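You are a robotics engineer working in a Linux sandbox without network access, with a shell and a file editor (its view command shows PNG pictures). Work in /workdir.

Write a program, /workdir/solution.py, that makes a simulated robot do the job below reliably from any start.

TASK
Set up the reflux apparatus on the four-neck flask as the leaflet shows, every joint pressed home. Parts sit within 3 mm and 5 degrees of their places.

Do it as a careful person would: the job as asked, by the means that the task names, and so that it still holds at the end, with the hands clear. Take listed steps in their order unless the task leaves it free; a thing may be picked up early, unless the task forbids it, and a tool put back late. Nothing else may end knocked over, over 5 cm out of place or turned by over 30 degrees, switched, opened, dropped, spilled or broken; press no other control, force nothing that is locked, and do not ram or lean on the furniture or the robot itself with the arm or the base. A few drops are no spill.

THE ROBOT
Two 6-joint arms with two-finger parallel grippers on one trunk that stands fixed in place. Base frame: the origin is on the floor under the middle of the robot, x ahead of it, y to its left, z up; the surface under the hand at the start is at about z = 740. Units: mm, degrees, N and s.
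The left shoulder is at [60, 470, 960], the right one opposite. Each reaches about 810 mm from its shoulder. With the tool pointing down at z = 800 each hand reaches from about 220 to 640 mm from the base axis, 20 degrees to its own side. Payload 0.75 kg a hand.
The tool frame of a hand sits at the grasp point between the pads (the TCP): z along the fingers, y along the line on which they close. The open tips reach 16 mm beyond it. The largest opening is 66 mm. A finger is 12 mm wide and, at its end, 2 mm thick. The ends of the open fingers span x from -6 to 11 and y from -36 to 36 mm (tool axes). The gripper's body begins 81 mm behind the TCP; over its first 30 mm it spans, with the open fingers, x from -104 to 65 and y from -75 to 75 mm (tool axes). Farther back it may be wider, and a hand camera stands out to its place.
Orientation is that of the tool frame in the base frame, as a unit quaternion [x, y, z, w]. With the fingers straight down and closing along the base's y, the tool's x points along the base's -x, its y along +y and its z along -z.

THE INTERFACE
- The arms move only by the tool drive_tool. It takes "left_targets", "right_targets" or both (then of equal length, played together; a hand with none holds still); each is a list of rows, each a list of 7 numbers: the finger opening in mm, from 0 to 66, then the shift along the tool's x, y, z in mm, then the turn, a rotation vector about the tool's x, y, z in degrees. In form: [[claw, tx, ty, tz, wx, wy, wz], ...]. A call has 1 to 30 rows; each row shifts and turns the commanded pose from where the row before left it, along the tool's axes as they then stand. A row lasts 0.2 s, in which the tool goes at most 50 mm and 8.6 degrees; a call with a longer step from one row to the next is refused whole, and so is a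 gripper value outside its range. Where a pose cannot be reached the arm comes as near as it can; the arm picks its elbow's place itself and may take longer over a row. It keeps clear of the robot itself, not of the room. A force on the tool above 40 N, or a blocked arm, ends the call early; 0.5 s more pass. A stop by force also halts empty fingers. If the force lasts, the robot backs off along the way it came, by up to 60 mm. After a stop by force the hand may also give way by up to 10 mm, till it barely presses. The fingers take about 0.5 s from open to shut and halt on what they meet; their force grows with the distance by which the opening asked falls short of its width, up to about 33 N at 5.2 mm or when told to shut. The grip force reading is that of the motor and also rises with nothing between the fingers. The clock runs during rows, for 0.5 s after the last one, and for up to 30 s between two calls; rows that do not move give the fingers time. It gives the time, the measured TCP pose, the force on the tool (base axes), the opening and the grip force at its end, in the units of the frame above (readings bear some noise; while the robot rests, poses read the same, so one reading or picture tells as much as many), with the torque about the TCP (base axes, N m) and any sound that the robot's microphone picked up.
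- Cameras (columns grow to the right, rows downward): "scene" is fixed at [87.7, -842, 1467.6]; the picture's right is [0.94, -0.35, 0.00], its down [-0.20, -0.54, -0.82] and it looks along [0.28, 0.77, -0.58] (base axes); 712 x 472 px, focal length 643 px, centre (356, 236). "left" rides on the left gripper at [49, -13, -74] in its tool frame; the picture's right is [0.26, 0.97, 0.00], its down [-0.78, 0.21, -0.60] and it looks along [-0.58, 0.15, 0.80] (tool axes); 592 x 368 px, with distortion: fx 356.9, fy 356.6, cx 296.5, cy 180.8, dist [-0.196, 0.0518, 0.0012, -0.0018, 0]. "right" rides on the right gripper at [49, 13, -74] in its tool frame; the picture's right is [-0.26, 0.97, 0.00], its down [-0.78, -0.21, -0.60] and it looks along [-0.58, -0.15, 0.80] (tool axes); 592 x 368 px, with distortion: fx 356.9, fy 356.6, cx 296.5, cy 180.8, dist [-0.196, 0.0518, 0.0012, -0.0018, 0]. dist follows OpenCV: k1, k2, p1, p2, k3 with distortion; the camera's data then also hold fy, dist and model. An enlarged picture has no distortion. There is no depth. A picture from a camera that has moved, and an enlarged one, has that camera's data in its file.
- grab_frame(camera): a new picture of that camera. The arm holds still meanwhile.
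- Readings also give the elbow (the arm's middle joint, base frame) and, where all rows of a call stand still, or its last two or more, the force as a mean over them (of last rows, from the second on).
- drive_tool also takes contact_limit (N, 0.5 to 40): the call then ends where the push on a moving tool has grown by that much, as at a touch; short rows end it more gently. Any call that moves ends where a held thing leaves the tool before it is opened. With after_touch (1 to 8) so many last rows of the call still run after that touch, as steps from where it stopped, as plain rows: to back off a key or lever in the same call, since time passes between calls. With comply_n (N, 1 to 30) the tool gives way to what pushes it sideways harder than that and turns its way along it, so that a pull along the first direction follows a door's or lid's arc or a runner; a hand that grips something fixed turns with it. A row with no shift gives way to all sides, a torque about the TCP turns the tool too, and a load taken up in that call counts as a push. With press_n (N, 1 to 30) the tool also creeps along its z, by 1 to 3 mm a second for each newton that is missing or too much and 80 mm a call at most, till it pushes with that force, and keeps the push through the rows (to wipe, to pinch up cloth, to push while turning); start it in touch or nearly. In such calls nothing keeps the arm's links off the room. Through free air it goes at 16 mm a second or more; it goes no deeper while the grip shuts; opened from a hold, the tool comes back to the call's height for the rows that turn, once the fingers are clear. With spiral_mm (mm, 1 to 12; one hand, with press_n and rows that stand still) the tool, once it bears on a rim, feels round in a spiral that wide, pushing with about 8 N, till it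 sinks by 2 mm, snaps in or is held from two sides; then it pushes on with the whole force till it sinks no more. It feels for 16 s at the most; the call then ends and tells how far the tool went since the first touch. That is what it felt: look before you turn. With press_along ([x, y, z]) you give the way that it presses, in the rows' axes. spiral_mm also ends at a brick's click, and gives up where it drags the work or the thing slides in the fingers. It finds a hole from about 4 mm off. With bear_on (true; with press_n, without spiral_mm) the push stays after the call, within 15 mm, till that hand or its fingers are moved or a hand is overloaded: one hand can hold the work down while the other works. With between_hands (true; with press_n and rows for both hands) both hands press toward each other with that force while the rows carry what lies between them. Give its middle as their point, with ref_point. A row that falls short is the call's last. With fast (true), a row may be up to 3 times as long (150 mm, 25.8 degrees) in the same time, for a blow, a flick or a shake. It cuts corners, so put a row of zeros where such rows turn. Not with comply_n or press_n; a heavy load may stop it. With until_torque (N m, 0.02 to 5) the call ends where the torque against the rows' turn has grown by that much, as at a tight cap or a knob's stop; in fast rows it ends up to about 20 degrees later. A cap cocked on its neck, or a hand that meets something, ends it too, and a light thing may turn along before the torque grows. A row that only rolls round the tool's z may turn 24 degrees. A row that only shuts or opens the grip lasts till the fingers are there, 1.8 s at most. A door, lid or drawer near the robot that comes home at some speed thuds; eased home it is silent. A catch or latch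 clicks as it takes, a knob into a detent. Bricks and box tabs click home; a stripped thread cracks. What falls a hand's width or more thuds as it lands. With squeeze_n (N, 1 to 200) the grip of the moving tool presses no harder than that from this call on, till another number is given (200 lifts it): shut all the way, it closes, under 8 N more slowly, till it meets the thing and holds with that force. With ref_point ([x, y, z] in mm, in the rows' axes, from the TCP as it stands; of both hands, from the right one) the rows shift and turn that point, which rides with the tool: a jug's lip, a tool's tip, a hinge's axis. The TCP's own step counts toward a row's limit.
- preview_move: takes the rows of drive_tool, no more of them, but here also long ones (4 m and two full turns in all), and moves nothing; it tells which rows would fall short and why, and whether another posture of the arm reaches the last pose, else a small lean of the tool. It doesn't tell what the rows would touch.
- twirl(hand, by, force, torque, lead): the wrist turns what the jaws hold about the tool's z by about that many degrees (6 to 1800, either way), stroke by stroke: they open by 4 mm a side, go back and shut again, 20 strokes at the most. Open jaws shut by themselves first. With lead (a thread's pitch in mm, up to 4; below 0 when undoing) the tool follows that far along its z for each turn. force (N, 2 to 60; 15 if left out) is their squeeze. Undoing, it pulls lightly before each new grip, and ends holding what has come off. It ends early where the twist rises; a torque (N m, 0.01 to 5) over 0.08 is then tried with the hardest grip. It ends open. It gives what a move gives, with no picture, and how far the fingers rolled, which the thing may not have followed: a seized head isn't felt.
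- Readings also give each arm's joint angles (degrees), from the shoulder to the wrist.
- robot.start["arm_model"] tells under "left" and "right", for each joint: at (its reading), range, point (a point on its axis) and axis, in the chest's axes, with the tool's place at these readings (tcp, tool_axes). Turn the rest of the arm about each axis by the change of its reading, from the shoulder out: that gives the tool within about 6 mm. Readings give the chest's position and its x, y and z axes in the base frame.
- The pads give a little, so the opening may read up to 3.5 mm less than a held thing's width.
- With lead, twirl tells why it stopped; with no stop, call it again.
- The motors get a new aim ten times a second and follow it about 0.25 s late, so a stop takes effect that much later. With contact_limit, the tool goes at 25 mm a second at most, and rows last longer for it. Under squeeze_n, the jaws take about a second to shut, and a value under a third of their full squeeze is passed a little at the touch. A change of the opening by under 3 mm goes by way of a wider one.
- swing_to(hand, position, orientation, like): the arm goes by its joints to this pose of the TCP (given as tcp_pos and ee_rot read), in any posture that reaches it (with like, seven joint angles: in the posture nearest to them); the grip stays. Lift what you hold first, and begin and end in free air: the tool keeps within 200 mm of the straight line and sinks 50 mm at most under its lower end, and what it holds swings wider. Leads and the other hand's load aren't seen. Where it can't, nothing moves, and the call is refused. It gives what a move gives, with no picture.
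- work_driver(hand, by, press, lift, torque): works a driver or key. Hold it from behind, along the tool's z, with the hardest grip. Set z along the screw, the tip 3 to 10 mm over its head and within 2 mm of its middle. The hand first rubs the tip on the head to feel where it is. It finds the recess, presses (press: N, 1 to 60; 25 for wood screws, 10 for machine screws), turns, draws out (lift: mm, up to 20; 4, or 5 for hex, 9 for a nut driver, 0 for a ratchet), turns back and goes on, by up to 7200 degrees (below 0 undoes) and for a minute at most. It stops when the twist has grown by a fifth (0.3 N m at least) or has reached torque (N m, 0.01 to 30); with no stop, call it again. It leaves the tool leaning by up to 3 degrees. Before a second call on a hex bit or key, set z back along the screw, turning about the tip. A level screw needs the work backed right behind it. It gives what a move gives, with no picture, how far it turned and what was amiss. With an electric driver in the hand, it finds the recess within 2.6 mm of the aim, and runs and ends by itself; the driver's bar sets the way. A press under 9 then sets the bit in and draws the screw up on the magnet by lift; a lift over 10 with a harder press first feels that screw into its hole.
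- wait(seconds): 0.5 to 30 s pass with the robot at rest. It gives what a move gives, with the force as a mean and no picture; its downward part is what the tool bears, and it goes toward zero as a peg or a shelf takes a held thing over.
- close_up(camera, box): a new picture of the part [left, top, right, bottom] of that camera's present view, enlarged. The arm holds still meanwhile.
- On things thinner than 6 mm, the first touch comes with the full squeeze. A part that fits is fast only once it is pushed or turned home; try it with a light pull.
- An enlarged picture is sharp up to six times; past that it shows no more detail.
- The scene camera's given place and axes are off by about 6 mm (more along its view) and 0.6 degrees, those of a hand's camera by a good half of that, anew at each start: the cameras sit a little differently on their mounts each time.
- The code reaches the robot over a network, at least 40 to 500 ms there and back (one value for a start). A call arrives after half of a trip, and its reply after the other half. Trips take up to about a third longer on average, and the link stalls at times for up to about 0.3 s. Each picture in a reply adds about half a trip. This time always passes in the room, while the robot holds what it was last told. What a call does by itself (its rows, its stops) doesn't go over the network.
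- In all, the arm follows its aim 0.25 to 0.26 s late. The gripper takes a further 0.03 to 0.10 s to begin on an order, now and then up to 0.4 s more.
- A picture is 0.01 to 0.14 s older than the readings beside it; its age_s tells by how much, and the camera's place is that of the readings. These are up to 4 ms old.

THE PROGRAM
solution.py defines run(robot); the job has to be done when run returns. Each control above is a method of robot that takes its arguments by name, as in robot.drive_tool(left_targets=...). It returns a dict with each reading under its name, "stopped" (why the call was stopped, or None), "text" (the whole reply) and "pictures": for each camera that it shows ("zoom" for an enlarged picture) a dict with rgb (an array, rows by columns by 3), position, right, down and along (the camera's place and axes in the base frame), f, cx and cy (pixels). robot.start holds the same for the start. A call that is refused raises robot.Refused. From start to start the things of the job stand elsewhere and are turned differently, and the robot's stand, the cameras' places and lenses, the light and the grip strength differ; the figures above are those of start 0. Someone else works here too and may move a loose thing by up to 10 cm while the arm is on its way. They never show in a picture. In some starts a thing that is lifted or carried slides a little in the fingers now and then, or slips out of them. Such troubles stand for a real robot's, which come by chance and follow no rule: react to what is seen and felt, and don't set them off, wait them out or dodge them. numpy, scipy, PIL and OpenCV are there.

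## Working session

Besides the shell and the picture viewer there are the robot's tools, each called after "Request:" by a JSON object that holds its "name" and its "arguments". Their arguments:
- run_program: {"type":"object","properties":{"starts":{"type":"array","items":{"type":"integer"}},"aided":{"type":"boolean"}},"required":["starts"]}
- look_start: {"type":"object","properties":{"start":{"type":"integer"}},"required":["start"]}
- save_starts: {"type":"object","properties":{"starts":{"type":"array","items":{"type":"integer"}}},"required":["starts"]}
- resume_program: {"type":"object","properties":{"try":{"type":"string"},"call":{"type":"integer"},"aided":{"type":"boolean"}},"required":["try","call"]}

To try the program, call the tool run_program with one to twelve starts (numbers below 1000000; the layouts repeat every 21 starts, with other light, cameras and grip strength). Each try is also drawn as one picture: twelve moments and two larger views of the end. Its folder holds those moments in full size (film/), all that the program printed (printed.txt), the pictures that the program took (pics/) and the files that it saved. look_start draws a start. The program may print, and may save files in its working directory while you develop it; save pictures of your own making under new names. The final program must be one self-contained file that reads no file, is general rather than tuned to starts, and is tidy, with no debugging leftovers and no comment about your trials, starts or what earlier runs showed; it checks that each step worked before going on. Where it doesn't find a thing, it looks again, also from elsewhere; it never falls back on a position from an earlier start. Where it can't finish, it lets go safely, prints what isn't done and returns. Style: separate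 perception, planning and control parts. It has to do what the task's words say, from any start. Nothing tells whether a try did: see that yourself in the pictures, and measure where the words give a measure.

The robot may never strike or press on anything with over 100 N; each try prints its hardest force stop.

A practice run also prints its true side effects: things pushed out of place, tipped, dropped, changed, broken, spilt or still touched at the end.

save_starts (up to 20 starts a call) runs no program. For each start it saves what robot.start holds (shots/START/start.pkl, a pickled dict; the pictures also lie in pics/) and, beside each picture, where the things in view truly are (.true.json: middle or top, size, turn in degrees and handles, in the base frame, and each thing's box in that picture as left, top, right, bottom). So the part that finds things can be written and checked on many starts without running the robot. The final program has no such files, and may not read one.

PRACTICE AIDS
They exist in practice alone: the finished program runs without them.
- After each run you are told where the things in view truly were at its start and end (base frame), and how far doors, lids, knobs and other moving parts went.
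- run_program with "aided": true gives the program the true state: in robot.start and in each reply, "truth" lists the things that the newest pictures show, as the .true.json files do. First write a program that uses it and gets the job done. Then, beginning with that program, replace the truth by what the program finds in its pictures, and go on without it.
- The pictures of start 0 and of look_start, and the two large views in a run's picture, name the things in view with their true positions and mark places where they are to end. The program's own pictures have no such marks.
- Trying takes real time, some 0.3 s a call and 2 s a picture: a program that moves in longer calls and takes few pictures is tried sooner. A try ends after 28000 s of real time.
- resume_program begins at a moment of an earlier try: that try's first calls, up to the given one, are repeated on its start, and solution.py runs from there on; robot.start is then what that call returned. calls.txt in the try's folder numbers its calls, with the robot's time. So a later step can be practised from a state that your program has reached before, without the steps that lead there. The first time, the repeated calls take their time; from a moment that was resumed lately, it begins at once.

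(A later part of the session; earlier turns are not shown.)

Request:
{"name": "run_program", "arguments": {"starts": [1010,1011,1012,1013,1014,1015,1016,1017,1018], "aided": true}}

```text
start 1010: the program ran to its end; ended at 324 s after 186 calls; force stops 0; side effects: none; picture: runs/019_start1010/film.png
truly, at the start (base frame, mm): red septum middle [370.0, -130.0, 761.0], turned 121.0 degrees; thermometer adapter middle [563.0, -371.0, 751.0], turned -168.0 degrees; dropping funnel middle [431.0, -189.0, 830.0], turned -78.0 degrees; bulb condenser middle [616.0, 137.0, 834.0], turned 127.0 degrees; yellow thermometer middle [476.0, 132.0, 861.0], turned -65.0 degrees; green stopper middle [504.0, -181.0, 762.0], turned 63.0 degrees; drying tube middle [294.0, -335.0, 783.0], turned -18.0 degrees; filter base middle [460.0, 580.0, 817.0], turned -90.0 degrees; pressure plate middle [350.0, 690.0, 751.0], turned -90.0 degrees; clamp knob middle [350.0, 480.0, 754.0], turned -90.0 degrees; filter hood middle [500.0, 440.0, 784.0], turned -90.0 degrees; leaflet middle [689.0, 580.0, 873.0], turned -90.0 degrees; glassware holder middle [440.0, -312.0, 759.0], turned -77.0 degrees; scrap tray middle [365.0, 345.0, 754.0], turned -90.0 degrees; clogged cartridge middle [520.0, 330.0, 770.0], turned -90.0 degrees
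truly, at the end (base frame, mm): red septum middle [370.0, -130.0, 761.0], turned 121.0 degrees; thermometer adapter middle [563.0, -371.0, 751.0], turned -168.0 degrees; dropping funnel middle [431.0, -189.0, 830.0], turned -78.0 degrees; bulb condenser middle [616.0, 137.0, 834.0], turned 127.0 degrees; yellow thermometer middle [476.0, 132.0, 861.0], turned -65.0 degrees; green stopper middle [504.0, -181.0, 762.0], turned 63.0 degrees; drying tube middle [294.0, -335.0, 783.0], turned -18.0 degrees; glassware holder middle [476.0, 132.0, 782.0], turned -65.0 degrees; clogged cartridge middle [520.0, 330.0, 770.0], turned -90.0 degrees; filter hood middle [500.0, 440.0, 784.0], turned -90.0 degrees; scrap tray middle [365.0, 345.0, 754.0], turned -90.0 degrees; glassware holder middle [440.0, -312.0, 759.0], turned -77.0 degrees; leaflet middle [685.0, -189.0, 873.0], turned -91.0 degrees; clamp knob middle [350.0, 480.0, 754.0], turned -90.0 degrees; leaflet middle [689.0, 580.0, 873.0], turned -90.0 degrees; filter base middle [460.0, 580.0, 817.0], turned -90.0 degrees
[444.34 -79.04 812.  ] 7 18

start 1011: the program ran to its end; ended at 317 s after 196 calls; force stops 0; side effects: none; picture: runs/019_start1011/film.png
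truly, at the start (base frame, mm): red septum middle [449.0, -191.0, 761.0], turned 93.0 degrees; thermometer adapter middle [320.0, -170.0, 769.0], turned 12.0 degrees; dropping funnel middle [344.0, 193.0, 830.0], turned -90.0 degrees; bulb condenser middle [534.0, 217.0, 834.0], turned -18.0 degrees; yellow thermometer middle [516.0, 283.0, 861.0], turned -101.0 degrees; green stopper middle [294.0, 159.0, 762.0], turned 64.0 degrees; drying tube middle [421.0, -75.0, 799.0], turned 132.0 degrees; glassware holder middle [516.0, 283.0, 782.0], turned -101.0 degrees; glassware holder middle [454.0, -55.0, 759.0], turned -94.0 degrees
truly, at the end (base frame, mm): red septum middle [449.0, -191.0, 761.0], turned 93.0 degrees; thermometer adapter middle [320.0, -170.0, 769.0], turned 12.0 degrees; dropping funnel middle [344.0, 193.0, 830.0], turned -90.0 degrees; bulb condenser middle [534.0, 217.0, 834.0], turned -18.0 degrees; yellow thermometer middle [516.0, 283.0, 861.0], turned -101.0 degrees; green stopper middle [294.0, 159.0, 762.0], turned 64.0 degrees; drying tube middle [421.0, -75.0, 799.0], turned 132.0 degrees; glassware holder middle [516.0, 283.0, 782.0], turned -101.0 degrees; glassware holder middle [454.0, -55.0, 759.0], turned -94.0 degrees; clogged cartridge middle [520.0, 530.0, 770.0], turned -90.0 degrees; scrap tray middle [365.0, 545.0, 754.0], turned -90.0 degrees; leaflet middle [689.0, -15.0, 873.0], turned -90.0 degrees; filter hood middle [500.0, 640.0, 784.0], turned -90.0 degrees; clamp knob middle [350.0, 680.0, 754.0], turned -90.0 degrees
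[434.4  104.22 812.  ] 5 22
the right arm did not get where it was sent [  8.2   -0.16 -19.65  46.36 -54.42   4.52] [ 48.7   19.66 106.25  18.14  52.82  75.78] | ["right hand out of reach, approached as far as the arm can: row 5 (row 5: the arm can't take that pose from this posture; short by 5.0 mm and 1.0 degrees)", "right joints allow a turn about the tool's z of: [160.0, -290.0]"]

start 1012: the program ran to its end; ended at 325 s after 199 calls; force stops 0; side effects: none; picture: runs/019_start1012/film.png
truly, at the start (base frame, mm): red septum middle [407.0, -75.0, 761.0], turned 94.0 degrees; thermometer adapter middle [349.0, -247.0, 769.0], turned -124.0 degrees; dropping funnel middle [532.0, 364.0, 757.0], turned -100.0 degrees; bulb condenser middle [337.0, 73.0, 834.0], turned 124.0 degrees; yellow thermometer middle [467.0, 298.0, 861.0], turned -91.0 degrees; green stopper middle [549.0, -227.0, 762.0], turned 131.0 degrees; drying tube middle [328.0, -2.0, 783.0], turned 100.0 degrees; glassware holder middle [388.0, -185.0, 759.0], turned -85.0 degrees; glassware holder middle [467.0, 298.0, 782.0], turned -92.0 degrees
truly, at the end (base frame, mm): red septum middle [407.0, -75.0, 761.0], turned 94.0 degrees; thermometer adapter middle [349.0, -247.0, 769.0], turned -124.0 degrees; dropping funnel middle [532.0, 364.0, 757.0], turned -100.0 degrees; bulb condenser middle [337.0, 73.0, 834.0], turned 124.0 degrees; yellow thermometer middle [467.0, 298.0, 861.0], turned -91.0 degrees; green stopper middle [549.0, -227.0, 762.0], turned 131.0 degrees; drying tube middle [328.0, -2.0, 783.0], turned 100.0 degrees; clogged cartridge middle [520.0, 480.0, 770.0], turned -90.0 degrees; glassware holder middle [467.0, 298.0, 782.0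], turned -92.0 degrees; glassware holder middle [388.0, -185.0, 759.0], turned -85.0 degrees; scrap tray middle [365.0, 495.0, 754.0], turned -90.0 degrees; filter hood middle [500.0, 590.0, 784.0], turned -90.0 degrees; clamp knob middle [350.0, 630.0, 754.0], turned -90.0 degrees; leaflet middle [686.0, -51.0, 873.0], turned -89.0 degrees; filter base middle [460.0, 730.0, 817.0], turned -90.0 degrees; leaflet middle [688.0, 730.0, 873.0], turned -90.0 degrees
[448.99  32.03 812.  ] 7 20

start 1013: the program ran to its end; ended at 306 s after 174 calls; force stops 0; side effects: none; picture: runs/019_start1013/film.png
truly, at the start (base frame, mm): red septum middle [348.0, -61.0, 761.0], turned -45.0 degrees; thermometer adapter middle [420.0, -122.0, 769.0], turned -9.0 degrees; dropping funnel middle [438.0, 102.0, 830.0], turned -26.0 degrees; bulb condenser middle [408.0, 310.0, 834.0], turned -40.0 degrees; yellow thermometer middle [482.0, 222.0, 861.0], turned -102.0 degrees; green stopper middle [423.0, -310.0, 751.0], turned -11.0 degrees; drying tube middle [351.0, -275.0, 783.0], turned -125.0 degrees; glassware holder middle [444.0, -227.0, 759.0], turned -98.0 degrees; glassware holder middle [482.0, 222.0, 782.0], turned -102.0 degrees; scrap tray middle [365.0, 445.0, 754.0], turned -90.0 degrees; leaflet middle [690.0, -128.0, 873.0], turned -88.0 degrees
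truly, at the end (base frame, mm): red septum middle [348.0, -61.0, 761.0], turned -45.0 degrees; dropping funnel middle [438.0, 102.0, 830.0], turned -26.0 degrees; bulb condenser middle [408.0, 310.0, 834.0], turned -40.0 degrees; yellow thermometer middle [482.0, 222.0, 861.0], turned -102.0 degrees; green stopper middle [423.0, -310.0, 751.0], turned -11.0 degrees; drying tube middle [351.0, -275.0, 783.0], turned -125.0 degrees; glassware holder middle [444.0, -227.0, 759.0], turned -98.0 degrees; filter hood middle [500.0, 540.0, 784.0], turned -90.0 degrees; clogged cartridge middle [520.0, 430.0, 770.0], turned -90.0 degrees; scrap tray middle [365.0, 445.0, 754.0], turned -90.0 degrees; leaflet middle [689.0, 680.0, 873.0], turned -90.0 degrees; clamp knob middle [350.0, 580.0, 754.0], turned -90.0 degrees; filter base middle [460.0, 680.0, 817.0], turned -90.0 degrees; leaflet middle [690.0, -128.0, 873.0], turned -88.0 degrees; glassware holder middle [482.0, 222.0, 782.0], turned -102.0 degrees
[452.77  -8.98 812.  ] 6 17
the left arm did not get where it was sent [  9.19 -29.85  37.48 -40.59  26.27   2.76] [-40.39  38.75  53.12 154.69 -25.87  66.64] | ["left hand out of reach, approached as far as the arm can: row 7 (row 7: the arm can't take that pose from this posture; short by 20.0 mm and 6.0 degrees)", "left joints allow a turn about the tool's z of: [160.0, -360.0]"]

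start 1014: the program ran to its end; ended at 314 s after 181 calls; force stops 0; side effects: none; picture: runs/019_start1014/film.png
truly, at the start (base frame, mm): red septum middle [497.0, -33.0, 761.0], turned -34.0 degrees; thermometer adapter middle [480.0, -116.0, 785.0], turned -21.0 degrees; dropping funnel middle [442.0, 227.0, 830.0], turned 76.0 degrees; bulb condenser middle [423.0, 8.0, 834.0], turned -18.0 degrees; yellow thermometer middle [427.0, 313.0, 861.0], turned -96.0 degrees; green stopper middle [536.0, 199.0, 762.0], turned -173.0 degrees; drying tube middle [449.0, -180.0, 783.0], turned 45.0 degrees; glassware holder middle [427.0, 313.0, 782.0], turned -96.0 degrees; glassware holder middle [396.0, -89.0, 759.0], turned -93.0 degrees
truly, at the end (base frame, mm): red septum middle [497.0, -33.0, 761.0], turned -34.0 degrees; thermometer adapter middle [480.0, -116.0, 785.0], turned -21.0 degrees; dropping funnel middle [442.0, 227.0, 830.0], turned 76.0 degrees; bulb condenser middle [423.0, 8.0, 834.0], turned -18.0 degrees; yellow thermometer middle [427.0, 313.0, 861.0], turned -96.0 degrees; green stopper middle [536.0, 199.0, 762.0], turned -173.0 degrees; drying tube middle [449.0, -180.0, 783.0], turned 45.0 degrees; glassware holder middle [396.0, -89.0, 759.0], turned -93.0 degrees; leaflet middle [693.0, -33.0, 873.0], turned -91.0 degrees; glassware holder middle [427.0, 313.0, 782.0], turned -96.0 degrees; white liner middle [465.0, -540.0, 785.0], turned -90.0 degrees
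[446.65 113.73 812.  ] 4 20

start 1015: the program ran to its end; ended at 309 s after 153 calls; force stops 0; side effects: none; picture: runs/019_start1015/film.png
truly, at the start (base frame, mm): red septum middle [303.0, -124.0, 761.0], turned -141.0 degrees; thermometer adapter middle [413.0, -297.0, 769.0], turned 180.0 degrees; dropping funnel middle [613.0, -163.0, 818.0], turned 178.0 degrees; bulb condenser middle [545.0, -121.0, 770.0], turned 140.0 degrees; yellow thermometer middle [435.0, 37.0, 861.0], turned -91.0 degrees; green stopper middle [370.0, -308.0, 762.0], turned -23.0 degrees; drying tube middle [613.0, -69.0, 783.0], turned 36.0 degrees; glassware holder middle [435.0, 37.0, 782.0], turned -91.0 degrees; scrap tray middle [365.0, 245.0, 754.0], turned -90.0 degrees; glassware holder middle [430.0, -400.0, 759.0], turned -90.0 degrees; clogged cartridge middle [520.0, 230.0, 770.0], turned -90.0 degrees; clamp knob middle [350.0, 380.0, 754.0], turned -90.0 degrees; filter hood middle [500.0, 340.0, 784.0], turned -90.0 degrees
truly, at the end (base frame, mm): red septum middle [303.0, -124.0, 761.0], turned -141.0 degrees; thermometer adapter middle [413.0, -297.0, 769.0], turned 180.0 degrees; dropping funnel middle [613.0, -163.0, 818.0], turned 178.0 degrees; bulb condenser middle [545.0, -121.0, 770.0], turned 140.0 degrees; yellow thermometer middle [435.0, 37.0, 861.0], turned -91.0 degrees; green stopper middle [370.0, -308.0, 762.0], turned -23.0 degrees; drying tube middle [613.0, -69.0, 783.0], turned 36.0 degrees; glassware holder middle [435.0, 37.0, 782.0], turned -91.0 degrees; glassware holder middle [430.0, -400.0, 759.0], turned -90.0 degrees; scrap tray middle [365.0, 245.0, 754.0], turned -90.0 degrees; clogged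 cartridge middle [520.0, 230.0, 770.0], turned -90.0 degrees; leaflet middle [691.0, -315.0, 873.0], turned -91.0 degrees
[ 443.41 -207.07  812.  ] 3 17

start 1016: the program ran to its end; ended at 352 s after 194 calls; force stops 0; side effects: none; picture: runs/019_start1016/film.png
truly, at the start (base frame, mm): red septum middle [313.0, -222.0, 761.0], turned 22.0 degrees; thermometer adapter middle [483.0, -264.0, 769.0], turned 41.0 degrees; dropping funnel middle [372.0, 120.0, 830.0], turned -140.0 degrees; bulb condenser middle [311.0, 69.0, 850.0], turned 96.0 degrees; yellow thermometer middle [434.0, 63.0, 861.0], turned -77.0 degrees; green stopper middle [444.0, -211.0, 774.0], turned 167.0 degrees; drying tube middle [459.0, -68.0, 783.0], turned -23.0 degrees; glassware holder middle [434.0, 63.0, 782.0], turned -77.0 degrees; scrap tray middle [315.0, 295.0, 754.0], turned -90.0 degrees; clogged cartridge middle [470.0, 280.0, 770.0], turned -90.0 degrees; glassware holder middle [380.0, -350.0, 759.0], turned -90.0 degrees; filter hood middle [450.0, 390.0, 784.0], turned -90.0 degrees; clamp knob middle [300.0, 430.0, 754.0], turned -90.0 degrees
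truly, at the end (base frame, mm): red septum middle [313.0, -222.0, 761.0], turned 22.0 degrees; thermometer adapter middle [483.0, -264.0, 769.0], turned 41.0 degrees; dropping funnel middle [372.0, 120.0, 830.0], turned -140.0 degrees; bulb condenser middle [311.0, 69.0, 850.0], turned 96.0 degrees; yellow thermometer middle [434.0, 63.0, 861.0], turned -77.0 degrees; green stopper middle [444.0, -211.0, 774.0], turned 167.0 degrees; drying tube middle [459.0, -68.0, 783.0], turned -23.0 degrees; glassware holder middle [380.0, -350.0, 759.0], turned -90.0 degrees; leaflet middle [642.0, -245.0, 873.0], turned -88.0 degrees; glassware holder middle [434.0, 63.0, 782.0], turned -77.0 degrees; clogged cartridge middle [470.0, 280.0, 770.0], turned -90.0 degrees; scrap tray middle [315.0, 295.0, 754.0], turned -90.0 degrees; filter hood middle [450.0, 390.0, 784.0], turned -90.0 degrees
[ 393.52 -152.11  812.  ] 5 17
the left arm did not get where it was sent [ 61.04 -43.38  32.95  88.88  45.1  -47.95] [ -79.94   25.28   77.55 -121.58  -44.7   -59.95] | ["left hand out of reach, approached as far as the arm can: row 15 (row 15: the arm can't take that pose from this posture; short by 10.0 mm and 2.0 degrees)", "left joints allow a turn about the tool's z of: [360.0, -210.0]"]

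start 1017: the program ran to its end; ended at 345 s after 189 calls; force stops 0; side effects: none; picture: runs/019_start1017/film.png
truly, at the start (base frame, mm): red septum middle [352.0, 18.0, 761.0], turned 93.0 degrees; thermometer adapter middle [398.0, -134.0, 785.0], turned -31.0 degrees; dropping funnel middle [585.0, 300.0, 830.0], turned -76.0 degrees; bulb condenser middle [332.0, -62.0, 834.0], turned 137.0 degrees; yellow thermometer middle [528.0, 244.0, 861.0], turned -95.0 degrees; green stopper middle [445.0, 88.0, 762.0], turned 79.0 degrees; drying tube middle [419.0, -276.0, 783.0], turned 129.0 degrees; pressure plate middle [350.0, 790.0, 751.0], turned -90.0 degrees; filter base middle [460.0, 680.0, 817.0], turned -90.0 degrees; clamp knob middle [350.0, 580.0, 754.0], turned -90.0 degrees; glassware holder middle [438.0, -164.0, 759.0], turned -92.0 degrees; scrap tray middle [365.0, 445.0, 754.0], turned -90.0 degrees
truly, at the end (base frame, mm): red septum middle [352.0, 18.0, 761.0], turned 93.0 degrees; thermometer adapter middle [398.0, -134.0, 785.0], turned -31.0 degrees; dropping funnel middle [585.0, 300.0, 830.0], turned -76.0 degrees; bulb condenser middle [332.0, -62.0, 834.0], turned 137.0 degrees; yellow thermometer middle [528.0, 244.0, 861.0], turned -95.0 degrees; green stopper middle [445.0, 88.0, 762.0], turned 79.0 degrees; drying tube middle [419.0, -276.0, 783.0], turned 129.0 degrees; glassware holder middle [528.0, 244.0, 782.0], turned -95.0 degrees; clogged cartridge middle [520.0, 430.0, 770.0], turned -90.0 degrees; scrap tray middle [365.0, 445.0, 754.0], turned -90.0 degrees; filter hood middle [500.0, 540.0, 784.0], turned -90.0 degrees; glassware holder middle [438.0, -164.0, 759.0], turned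 -92.0 degrees; leaflet middle [688.0, -83.0, 873.0], turned -90.0 degrees
[446.09 -21.84 812.  ] 6 19

start 1018: the program ran to its end; ended at 281 s after 179 calls; force stops 0; side effects: none; picture: runs/019_start1018/film.png
truly, at the start (base frame, mm): red septum middle [317.0, -368.0, 761.0], turned 67.0 degrees; thermometer adapter middle [409.0, -83.0, 769.0], turned -137.0 degrees; dropping funnel middle [539.0, -256.0, 842.0], turned 81.0 degrees; bulb condenser middle [367.0, -230.0, 834.0], turned -154.0 degrees; yellow thermometer middle [477.0, 15.0, 861.0], turned -90.0 degrees; green stopper middle [469.0, -314.0, 762.0], turned -16.0 degrees; drying tube middle [547.0, -97.0, 783.0], turned 52.0 degrees; filter base middle [460.0, 480.0, 817.0], turned -90.0 degrees; clamp knob middle [350.0, 380.0, 754.0], turned -90.0 degrees; filter hood middle [500.0, 340.0, 784.0], turned -90.0 degrees; pressure plate middle [350.0, 590.0, 751.0], turned -90.0 degrees; leaflet middle [689.0, 480.0, 873.0], turned -90.0 degrees; scrap tray middle [365.0, 245.0, 754.0], turned -90.0 degrees; clogged cartridge middle [520.0, 230.0, 770.0], turned -90.0 degrees; glassware holder middle [397.0, -422.0, 759.0], turned -89.0 degrees
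truly, at the end (base frame, mm): red septum middle [317.0, -368.0, 761.0], turned 67.0 degrees; thermometer adapter middle [409.0, -83.0, 769.0], turned -137.0 degrees; dropping funnel middle [539.0, -256.0, 842.0], turned 81.0 degrees; bulb condenser middle [367.0, -230.0, 834.0], turned -154.0 degrees; yellow thermometer middle [477.0, 15.0, 861.0], turned -90.0 degrees; green stopper middle [469.0, -314.0, 762.0], turned -16.0 degrees; drying tube middle [547.0, -97.0, 783.0], turned 52.0 degrees; glassware holder middle [397.0, -422.0, 759.0], turned -89.0 degrees; glassware holder middle [477.0, 15.0, 782.0], turned -90.0 degrees; scrap tray middle [365.0, 245.0, 754.0], turned -90.0 degrees; leaflet middle [698.0, -294.0, 873.0], turned -90.0 degrees; clogged cartridge middle [520.0, 230.0, 770.0], turned -90.0 degrees; filter hood middle [500.0, 340.0, 784.0], turned -90.0 degrees; clamp knob middle [350.0, 380.0, 754.0], turned -90.0 degrees
[ 432.1  -223.23  812.  ] 2 17
the right arm did not get where it was sent [-10.56 -16.07 -29.56  -5.72 -28.1  -12.18] [  45.16   -8.03  156.66  -98.98   27.6  -106.72] | ["right hand out of reach, approached as far as the arm can: row 13 (row 13: the arm can't take that pose from this posture; short by 18.0 mm and 4.0 degrees)", "right joints allow a turn about the tool's z of: [360.0, -120.0]"]
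```

```bash
cd /workdir; ls -la --time-style=full-iso runs/019*/stand.pkl | cut -c35-
```

```text
12-21 19:58:54.861400060 +0000 runs/019_start1010/stand.pkl
12-21 19:58:53.042230799 +0000 runs/019_start1011/stand.pkl
12-21 19:59:01.298671733 +0000 runs/019_start1012/stand.pkl
12-21 19:58:33.282851400 +0000 runs/019_start1013/stand.pkl
12-21 19:58:26.436993939 +0000 runs/019_start1014/stand.pkl
12-21 19:58:16.884166409 +0000 runs/019_start1015/stand.pkl
12-21 19:59:16.031040613 +0000 runs/019_start1016/stand.pkl
12-21 19:59:52.354825217 +0000 runs/019_start1017/stand.pkl
12-21 19:57:57.308422905 +0000 runs/019_start1018/stand.pkl
```

```bash
cd /workdir && ls -la . src dev && wc -l src/* dev/*.py && cat solution.py
```

```text
.:
total 48
drwxr-xr-x 10 agent agent 4096 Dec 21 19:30 .
drwxr-xr-x 22 root  root  4096 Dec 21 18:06 ..
drwxr-xr-x  2 agent agent 4096 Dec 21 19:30 __pycache__
drwxr-xr-x  3 agent agent 4096 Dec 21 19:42 dev
-rw-r--r--  1 agent agent  848 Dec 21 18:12 mont.py
drwxr-xr-x  2 agent agent 4096 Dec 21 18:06 pics
drwxr-xr-x 31 agent agent 4096 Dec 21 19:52 runs
drwxr-xr-x 22 agent agent 4096 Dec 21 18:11 shots
-rw-r--r--  1 agent agent   68 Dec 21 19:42 solution.py
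drwxr-xr-x  2 agent agent 4096 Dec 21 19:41 src
drwxr-xr-x  3 agent agent 4096 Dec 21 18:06 start0
drwxr-xr-x  2 agent agent 4096 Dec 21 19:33 tmp

dev:
total 68
drwxr-xr-x  3 agent agent  4096 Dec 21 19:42 .
drwxr-xr-x 10 agent agent  4096 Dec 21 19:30 ..
drwxr-xr-x  2 agent agent  4096 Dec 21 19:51 __pycache__
-rw-r--r--  1 agent agent  6145 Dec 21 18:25 ba.py
-rw-r--r--  1 agent agent  5298 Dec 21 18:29 base.py
-rw-r--r--  1 agent agent 12373 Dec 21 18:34 edge.py
-rw-r--r--  1 agent agent  4099 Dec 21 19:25 exp.py
-rw-r--r--  1 agent agent   314 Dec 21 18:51 load.py
-rw-r--r--  1 agent agent  1747 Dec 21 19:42 rec.py
-rw-r--r--  1 agent agent  5291 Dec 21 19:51 survey.py

src:
total 56
drwxr-xr-x  2 agent agent  4096 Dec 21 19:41 .
drwxr-xr-x 10 agent agent  4096 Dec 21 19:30 ..
-rw-r--r--  1 agent agent   259 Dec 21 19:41 00_head.py
-rw-r--r--  1 agent agent  5217 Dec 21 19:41 10_geometry.py
-rw-r--r--  1 agent agent 10221 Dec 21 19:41 15_shapes.py
-rw-r--r--  1 agent agent  3991 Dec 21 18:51 20_kinematics.py
-rw-r--r--  1 agent agent  1822 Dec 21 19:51 22_body.py
-rw-r--r--  1 agent agent  5353 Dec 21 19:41 40_space.py
-rw-r--r--  1 agent agent  5531 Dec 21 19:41 60_arm.py
   10 src/00_head.py
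  142 src/10_geometry.py
  177 src/15_shapes.py
   71 src/20_kinematics.py
   31 src/22_body.py
  115 src/40_space.py
  114 src/60_arm.py
   98 dev/ba.py
  104 dev/base.py
  172 dev/edge.py
   66 dev/exp.py
    5 dev/load.py
   28 dev/rec.py
   66 dev/survey.py
 1199 total
import sys
sys.path.insert(0,'/workdir/dev')
from survey import run
```

```bash
cd /workdir && cat src/00_head.py src/10_geometry.py src/15_shapes.py
```

```text
"""Sets up the reflux apparatus on the four-neck flask as the leaflet shows."""
import base64
import itertools
import re
import zlib
from dataclasses import dataclass, field, replace

import cv2
import numpy as np
from scipy.spatial.transform import Rotation
# --------------------------------------------------------------------------
# Geometry
# --------------------------------------------------------------------------
X_AXIS, Y_AXIS, UP = np.eye(3)
TABLE = 740.0
HANDS = ('left', 'right')


def norm(v):
    return np.linalg.norm(v, axis=-1)


def unit(v):
    v = np.asarray(v, float)
    return v / np.maximum(norm(v), 1e-12)[..., None]


def rotation(vector):
    """Rotation matrices from rotation vectors in degrees."""
    return Rotation.from_rotvec(np.array(vector, float), degrees=True).as_matrix()


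def turn_of(matrix):
    """Rotation vectors in degrees from rotation matrices."""
    return Rotation.from_matrix(np.array(matrix)).as_rotvec(degrees=True)


def about(axis, degrees):
    """Rotations about coordinate axis 0, 1 or 2."""
    angle = np.radians(degrees)
    matrix = np.zeros(np.shape(angle) + (3, 3))
    i, j = (axis + 1) % 3, (axis + 2) % 3
    matrix[..., axis, axis] = 1
    matrix[..., i, i] = matrix[..., j, j] = np.cos(angle)
    matrix[..., j, i] = np.sin(angle)
    matrix[..., i, j] = -np.sin(angle)
    return matrix


def pose(matrix=np.eye(3), place=(0, 0, 0)):
    matrix, place = np.asarray(matrix, float), np.asarray(place, float)
    result = np.zeros(np.broadcast_shapes(matrix.shape[:-2], place.shape[:-1]) + (4, 4))
    result[..., :3, :3], result[..., :3, 3], result[..., 3, 3] = matrix, place, 1
    return result


def inverse(frame):
    back = np.swapaxes(frame[..., :3, :3], -1, -2)
    return pose(back, -(back @ frame[..., :3, 3:])[..., 0])


def carry(frame, points):
    """Points given in one or many frames, in the axes that the frames are given in."""
    points = np.asarray(points, float)
    if points.ndim == 1:
        return frame[..., :3, :3] @ points + frame[..., :3, 3]
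    return points @ np.swapaxes(frame[..., :3, :3], -1, -2) + frame[..., None, :3, 3]


def shifted(frame, shift):
    return pose(frame[..., :3, :3], frame[..., :3, 3] + shift)


def nudged(frame, step):
    """The frame shifted by step[:3] and turned about its origin by step[3:], in base axes."""
    return pose(rotation(step[3:]) @ frame[:3, :3], frame[:3, 3] + step[:3])


def gap(start, end):
    """The step that nudges the frame start onto the frame end."""
    return np.r_[end[:3, 3] - start[:3, 3], turn_of(end[:3, :3] @ start[:3, :3].T)]


def upright(x, y, z, yaw):
    return pose(about(2, yaw), (x, y, z))


def heading(vector):
    return np.degrees(np.arctan2(vector[..., 1], vector[..., 0]))


def angle_between(a, b):
    return np.degrees(np.arccos(np.clip((unit(a) * unit(b)).sum(-1), -1, 1)))


def wrapped(degrees):
    return (degrees + 180) % 360 - 180


def frame_along(origin, axis, side=(0.31, 0.52, 0.13)):
    """A frame with its z along axis and its y as near to side as can be."""
    z = unit(axis)
    x = unit(np.cross(side, z))
    return pose(np.column_stack([x, np.cross(z, x), z]), origin)


def lifted(frame, distance):
    """The frame shifted along its own z."""
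    return shifted(frame, frame[..., :3, 2] * np.asarray(distance, float)[..., None])


def combinations(*choices):
    """Every combination of the choices, as one array for each."""
    return [grid.ravel() for grid in np.meshgrid(*choices, indexing='ij')]


class Solids:
    """Boxes, cones and balls. A size is: half x, y and z, taper, padding; y < 0 makes it round."""

    def __init__(self, frames=(), sizes=()):
        self.frames = np.reshape(frames, (-1, 4, 4))
        self.sizes = np.reshape(sizes, (-1, 5))

    @classmethod
    def balls(cls, centres, radii):
        return cls(pose(place=centres), np.c_[np.zeros((len(radii), 4)), radii])

    def __add__(self, other):
        return Solids(np.r_[self.frames, other.frames], np.r_[self.sizes, other.sizes])

    def at(self, frame):
        return Solids(frame @ self.frames, self.sizes)

    def distance(self, points, radii=0.0, far=50.0):
        """From balls to the nearest solid: negative inside, and far at the most."""
        flat = np.reshape(points, (-1, 3)).astype('f4')
        radii = np.broadcast_to(radii, np.shape(points)[:-1]).ravel().astype('f4')
        result = np.full(len(flat), far, 'f4')
        turns, centres = self.frames[:, :3, :3].astype('f4'), self.frames[:, :3, 3].astype('f4')
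        sizes = self.sizes.astype('f4')
        bounds = norm(np.maximum(sizes[:, :3], 0)) + sizes[:, 4] + np.float32(far + 2)
        for first in range(0, len(flat), 4000):
            some, pads = flat[first:first + 4000], radii[first:first + 4000]
            apart = (some ** 2).sum(1)[:, None] + (centres ** 2).sum(1) - 2 * some @ centres.T
            i, j = np.nonzero(apart < (bounds + pads[:, None]) ** 2)
            x, y, z = np.einsum('nk,nkl->ln', some[i] - centres[j], turns[j])
            wide, deep, high, taper, pad = sizes[j].T
            over = np.where(deep < 0, np.hypot(x, y) - taper * z, np.abs(x)) - wide
            over = np.array([over, np.where(deep < 0, -far, np.abs(y) - deep), np.abs(z) - high])
            outside = np.sqrt((np.maximum(over, 0) ** 2).sum(0))
            np.minimum.at(result, first + i, outside + np.minimum(over.max(0), 0) - pad - pads[i])
        return result.reshape(np.shape(points)[:-1])
# --------------------------------------------------------------------------
# The things of the job: their sizes, and what the leaflet asks
# --------------------------------------------------------------------------
class Shape:
    """A rigid thing's solids, its visible edges and the marks by which it is recognised."""

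    SPACING = 2.5

    def __init__(self, name):
        self.name = name
        self.solids = Solids()
        self.creases = np.zeros((0, 6))     # point, direction
        self.flanks = np.zeros((0, 9))      # point on the axis, axis, radius, taper, side
        self.balls = np.zeros((0, 4))       # centre, radius
        self.marks, self.sockets, self.grips = [], {}, []
        self.length, self.depth, self.middle = 0.0, 0.0, 0.0

    def _steps(self, length):
        count = int(np.clip(length / self.SPACING, 3, 40))
        return (np.arange(count) + 0.5) / count

    def ring(self, z, radius, frame=pose()):
        turns = about(2, 360 * self._steps(6 * radius))
        points = carry(frame, radius * turns[..., 0] + z * UP)
        self.creases = np.r_[self.creases, np.c_[points, turns[..., 1] @ frame[:3, :3].T]]
        return self

    def line(self, start, end):
        points = start + (end - start) * (0.05 + 0.9 * self._steps(norm(end - start))[:, None])
        self.creases = np.r_[self.creases, np.c_[points, np.broadcast_to(unit(end - start), points.shape)]]
        return self

    def tube(self, low, high, radius, top_radius=None, rims='', flanks=True, frame=pose()):
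        """A cylinder or cone along the frame's z; rims names its sharp ends, 'l'ow or 'h'igh."""
        top_radius = top_radius or radius
        taper, mean = (top_radius - radius) / (high - low), (radius + top_radius) / 2
        self.solids += Solids(lifted(frame, (low + high) / 2), (mean, -1, (high - low) / 2, taper, 0))
        inset = min(0.5 * mean, (high - low) / 2)
        for z in np.linspace(low + inset, high - inset, int((high - low) / max(mean, 6)) + 1):
            self.balls = np.r_[self.balls, [[*carry(frame, z * UP), radius + taper * (z - low)]]]
        for rise, side in itertools.product((high - low) * self._steps(high - low), (1, -1) * flanks):
            flank = [*carry(frame, (low + rise) * UP), *frame[:3, 2], radius + taper * rise, taper, side]
            self.flanks = np.r_[self.flanks, [flank]]
        for end in rims:
            self.ring(*((low, radius) if end == 'l' else (high, top_radius)), frame)
        return self

    def block(self, low, high, edges='all', frame=pose()):
        """A box; edges is 'all', 'top' or 'none'."""
        low, high = np.array(low, float), np.array(high, float)
        self.solids += Solids(frame @ pose(place=(low + high) / 2), (*(high - low) / 2, 0, 0))
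        corners = np.array(list(itertools.product(*zip(low, high))))
        self.balls = np.r_[self.balls, np.c_[carry(frame, corners), np.ones(8)]]
        for a, b in itertools.combinations(corners, 2):
            if (a != b).sum() == 1 and (edges == 'all' or edges == 'top' and a[2] == b[2] == high[2]):
                self.line(carry(frame, a), carry(frame, b))
        return self

    def mark(self, label, *points):
        """Marks at the given points, or at the given heights on the axis."""
        for point in points:
            self.marks.append((f'{self.name} {label}', np.array(point if np.ndim(point) else point * UP, float)))
        return self

    def socket(self, name, mouth, large=False):
        """A ground socket whose mouth is the frame's origin, opening along its z."""
        self.sockets[name] = mouth
        length, low, high, rim = (18, 16.3, 17.8, 18.2) if large else (22, 10.9, 11.9, 13)
        self.tube(-length, -2.5, low, high, frame=mouth)
        return self.tube(-2.5, 0, rim, rims='lh', flanks=False, frame=mouth)

    def outline(self, eye):
        """Points on the edges that an eye at this place would see, and the edges' directions."""
        centre, axis = self.flanks[:, :3], self.flanks[:, 3:6]
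        radius, taper, side = self.flanks[:, 6:].T[..., None]
        height = ((eye - centre) * axis).sum(1, keepdims=True)
        across = eye - centre - height * axis
        cosine = (radius + taper * height) / np.maximum(norm(across), 1e-6)[:, None]
        seen = np.abs(cosine[:, 0]) < 0.9
        out = unit(across) * cosine + side * np.cross(axis, unit(across)) * np.sqrt(np.abs(1 - cosine ** 2))
        return (np.r_[self.creases[:, :3], (centre + radius * out)[seen]],
                np.r_[self.creases[:, 3:], unit(axis + taper * out)[seen]])


def part(name, length, depth, middle, grips):
    """A part: the origin is its tip and z its axis. A grip is a stretch: low, high, radius."""
    shape = Shape(name)
    shape.length, shape.depth, shape.middle, shape.grips = length, depth, middle, grips
    return shape.mark('tip', 0).mark('top', length)


def build_parts():
    sideways = pose(about(0, -90))
    cone = (0, 26, 8.7)
    septum = part('septum', 42, 26, 25, [(28, 42, 12.6), cone]).mark('neck', 27)
    septum.tube(0, 28, 7.8, 9.7, 'l').tube(28, 41, 12.6, rims='lh')

    stopper = part('stopper', 44, 26, 26, [(29, 44, 12.6), cone]).mark('neck', 27)
    stopper.tube(0, 26.5, 7.8, 9.6, 'lh').tube(26.5, 28.7, 11.1, rims='l', flanks=False)
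    stopper.tube(28.7, 43.5, 12.9, rims='lh')

    adapter = part('adapter', 58, 26, 32, [(41, 58, 12), cone]).mark('neck', 27)
    adapter.tube(0, 26.5, 7.8, 9.6, 'l').tube(26.5, 40.8, 11.1, rims='l').tube(40.8, 58, 12, rims='lh')
    adapter.ring(58, 5.7).sockets['top'] = pose(place=58 * UP)

    drier = part('drying tube', 86, 26, 50, [(44, 77, 13.5), cone]).mark('neck', 27).mark('beads', 60)
    drier.tube(0, 26.5, 7.8, 9.6, 'lh').tube(26.5, 44.4, 9, flanks=False).tube(44.4, 76.9, 13.5)
    drier.tube(76.9, 85, 11.9, 9.9, 'h', flanks=False)

    funnel = part('funnel', 181, 26, 95, [(84, 145, 16), (159, 178, 11.4), cone]).mark('neck', 27)
    funnel.mark('cock', 48.2).mark('handle', (0, 20, 48.2)).mark('foot', 82).mark('shoulder', 145)
    funnel.tube(0, 26.5, 7.8, 9.6, 'lh').tube(26.5, 58, 5, flanks=False).tube(58, 82, 5, 16).tube(82, 145, 16)
    funnel.tube(145, 159, 16, 10, flanks=False).socket('top', pose(place=181 * UP))
    funnel.tube(-13.9, 13.9, 6.3, rims='lh', frame=shifted(sideways, 48.2 * UP))
    funnel.block((-11.5, 17, 45.7), (11.5, 22.5, 50.7))

    condenser = part('condenser', 189, 32, 95, [(54, 152, 17), (167, 186, 11.4), (0, 32, 13.6)])
    condenser.mark('neck', 33).mark('foot', 66.8).mark('shoulder', 142.6)
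    condenser.mark('barb', (0, 33, 66.8), (0, 33, 142.6))
    condenser.tube(0, 32.2, 12.5, 14.7, 'lh').tube(32.2, 52, 14, flanks=False).tube(52, 152, 16.9, rims='h')
    condenser.tube(152, 167, 16, 10, flanks=False).socket('top', pose(place=189 * UP))
    for height in (66.8, 142.6):
        condenser.tube(18, 36.8, 3.5, rims='h', frame=shifted(sideways, height * UP))

    thermometer = part('thermometer', 207, 138, 110, [(153, 206, 3.5), (60, 137, 3.5)])
    thermometer.mark('stem', 80).mark('collar', 145).tube(0, 8, 3.5, flanks=False).tube(8, 138, 3.5)
    thermometer.tube(138, 152, 6.3, rims='lh').tube(152, 206.4, 3.5, rims='h')
    return {shape.name: shape for shape in (adapter, septum, condenser, funnel, drier, stopper, thermometer)}


def build_stand():
    """The flask on its stand: the origin lies on the table under the flask, x points to the rod."""
    stand, rod = Shape('stand'), pose(place=(85.1, 0, 0))
    stand.block((-61.4, -69.6, 0), (108.7, 69.6, 12), 'top').tube(12, 55.5, 53, rims='h')
    stand.solids += Solids.balls([(0, 0, 65), (85.1, -22, 129)], [41.6, 11])
    stand.tube(12, 235.4, 5.9, rims='h', frame=rod).block((-12.2, -12.2, 117.1), (12.2, 12.2, 140.5), frame=rod)
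    stand.tube(20, 73, 4.5, frame=pose(about(1, 90), 128.8 * UP)).tube(124.2, 133.5, 19.4, rims='lh')
    stand.tube(100, 141, 16, flanks=False).socket('centre', pose(place=159 * UP), large=True)
    for name, bearing in (('left', 90), ('front', 180), ('right', 270)):
        mouth = pose(about(2, bearing)) @ pose(about(1, 28), (49.1, 0, 145)) @ pose(about(2, -bearing))
        stand.socket(name, mouth).tube(-50, -22, 10, flanks=False, frame=mouth).mark('side', mouth[:3, 3])
    stand.mark('mouth', 159).mark('clamp', 129).mark('liquid', 65).mark('rod', (85.1, 0, 235.4))
    return stand.mark('boss', (85.1, 0, 129)).mark('corner', *itertools.product((-61.4, 108.7), (-69.6, 69.6), [12]))


def build_furniture():
    def cup(shape, label, y, top, radius, rim):
        place = pose(place=(0, y, 0))
        shape.tube(16, top - 2, radius, frame=place).tube(top - 2, top, rim, rims='h', flanks=False, frame=place)
        shape.ring(top, radius - 1.8, place).mark(label, (0, y, top))

    holder, rack = Shape('holder'), Shape('rack')
    for shape in (holder, rack):
        shape.block((-45, -115, 0), (45, 115, 16), 'top')
    for y in (-84, -28, 28, 84):
        cup(rack, 'outer cup' if abs(y) > 50 else 'inner cup', y, 39, 11.2, 13.1)
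    cup(holder, 'small cup', -75, 39, 11.2, 13.1)
    cup(holder, 'large cup', 75, 44.7, 16.2, 18.1)
    holder.tube(16, 85, 7.3, rims='h').mark('tube', 85)

    leaflet = Shape('leaflet').block((0, -210, 0), (8, 210, 299), 'none', pose(about(1, 27.5), (-96, 0, 0)))
    leaflet.block((-80, -210, 0), (97, 210, 6), 'none').block((42, -210, 0), (97, 210, 265), 'none')
    for label, y in (('left', 210), ('right', -210)):
        leaflet.mark(label + ' foot', (-96, y, 0)).mark(label + ' head', (42, y, 265))
    return {shape.name: shape for shape in (build_stand(), holder, rack, leaflet)}


PARTS, FURNITURE = build_parts(), build_furniture()
SHAPES = {**PARTS, **FURNITURE}

# The leaflet's steps: each part with the thing and the socket that take it.
STEPS = [{'adapter': ('stand', 'right'), 'septum': ('stand', 'front')},
         {'condenser': ('stand', 'centre'), 'funnel': ('stand', 'left')},
         {'drying tube': ('condenser', 'top'), 'stopper': ('funnel', 'top'), 'thermometer': ('adapter', 'top')}]
SEATS = {name: seat for step in STEPS for name, seat in step.items()}
# Turns in the socket that point the hose barbs to the rod and the stopcock to the front.
FACINGS = {'condenser': -90.0, 'funnel': 90.0}
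```

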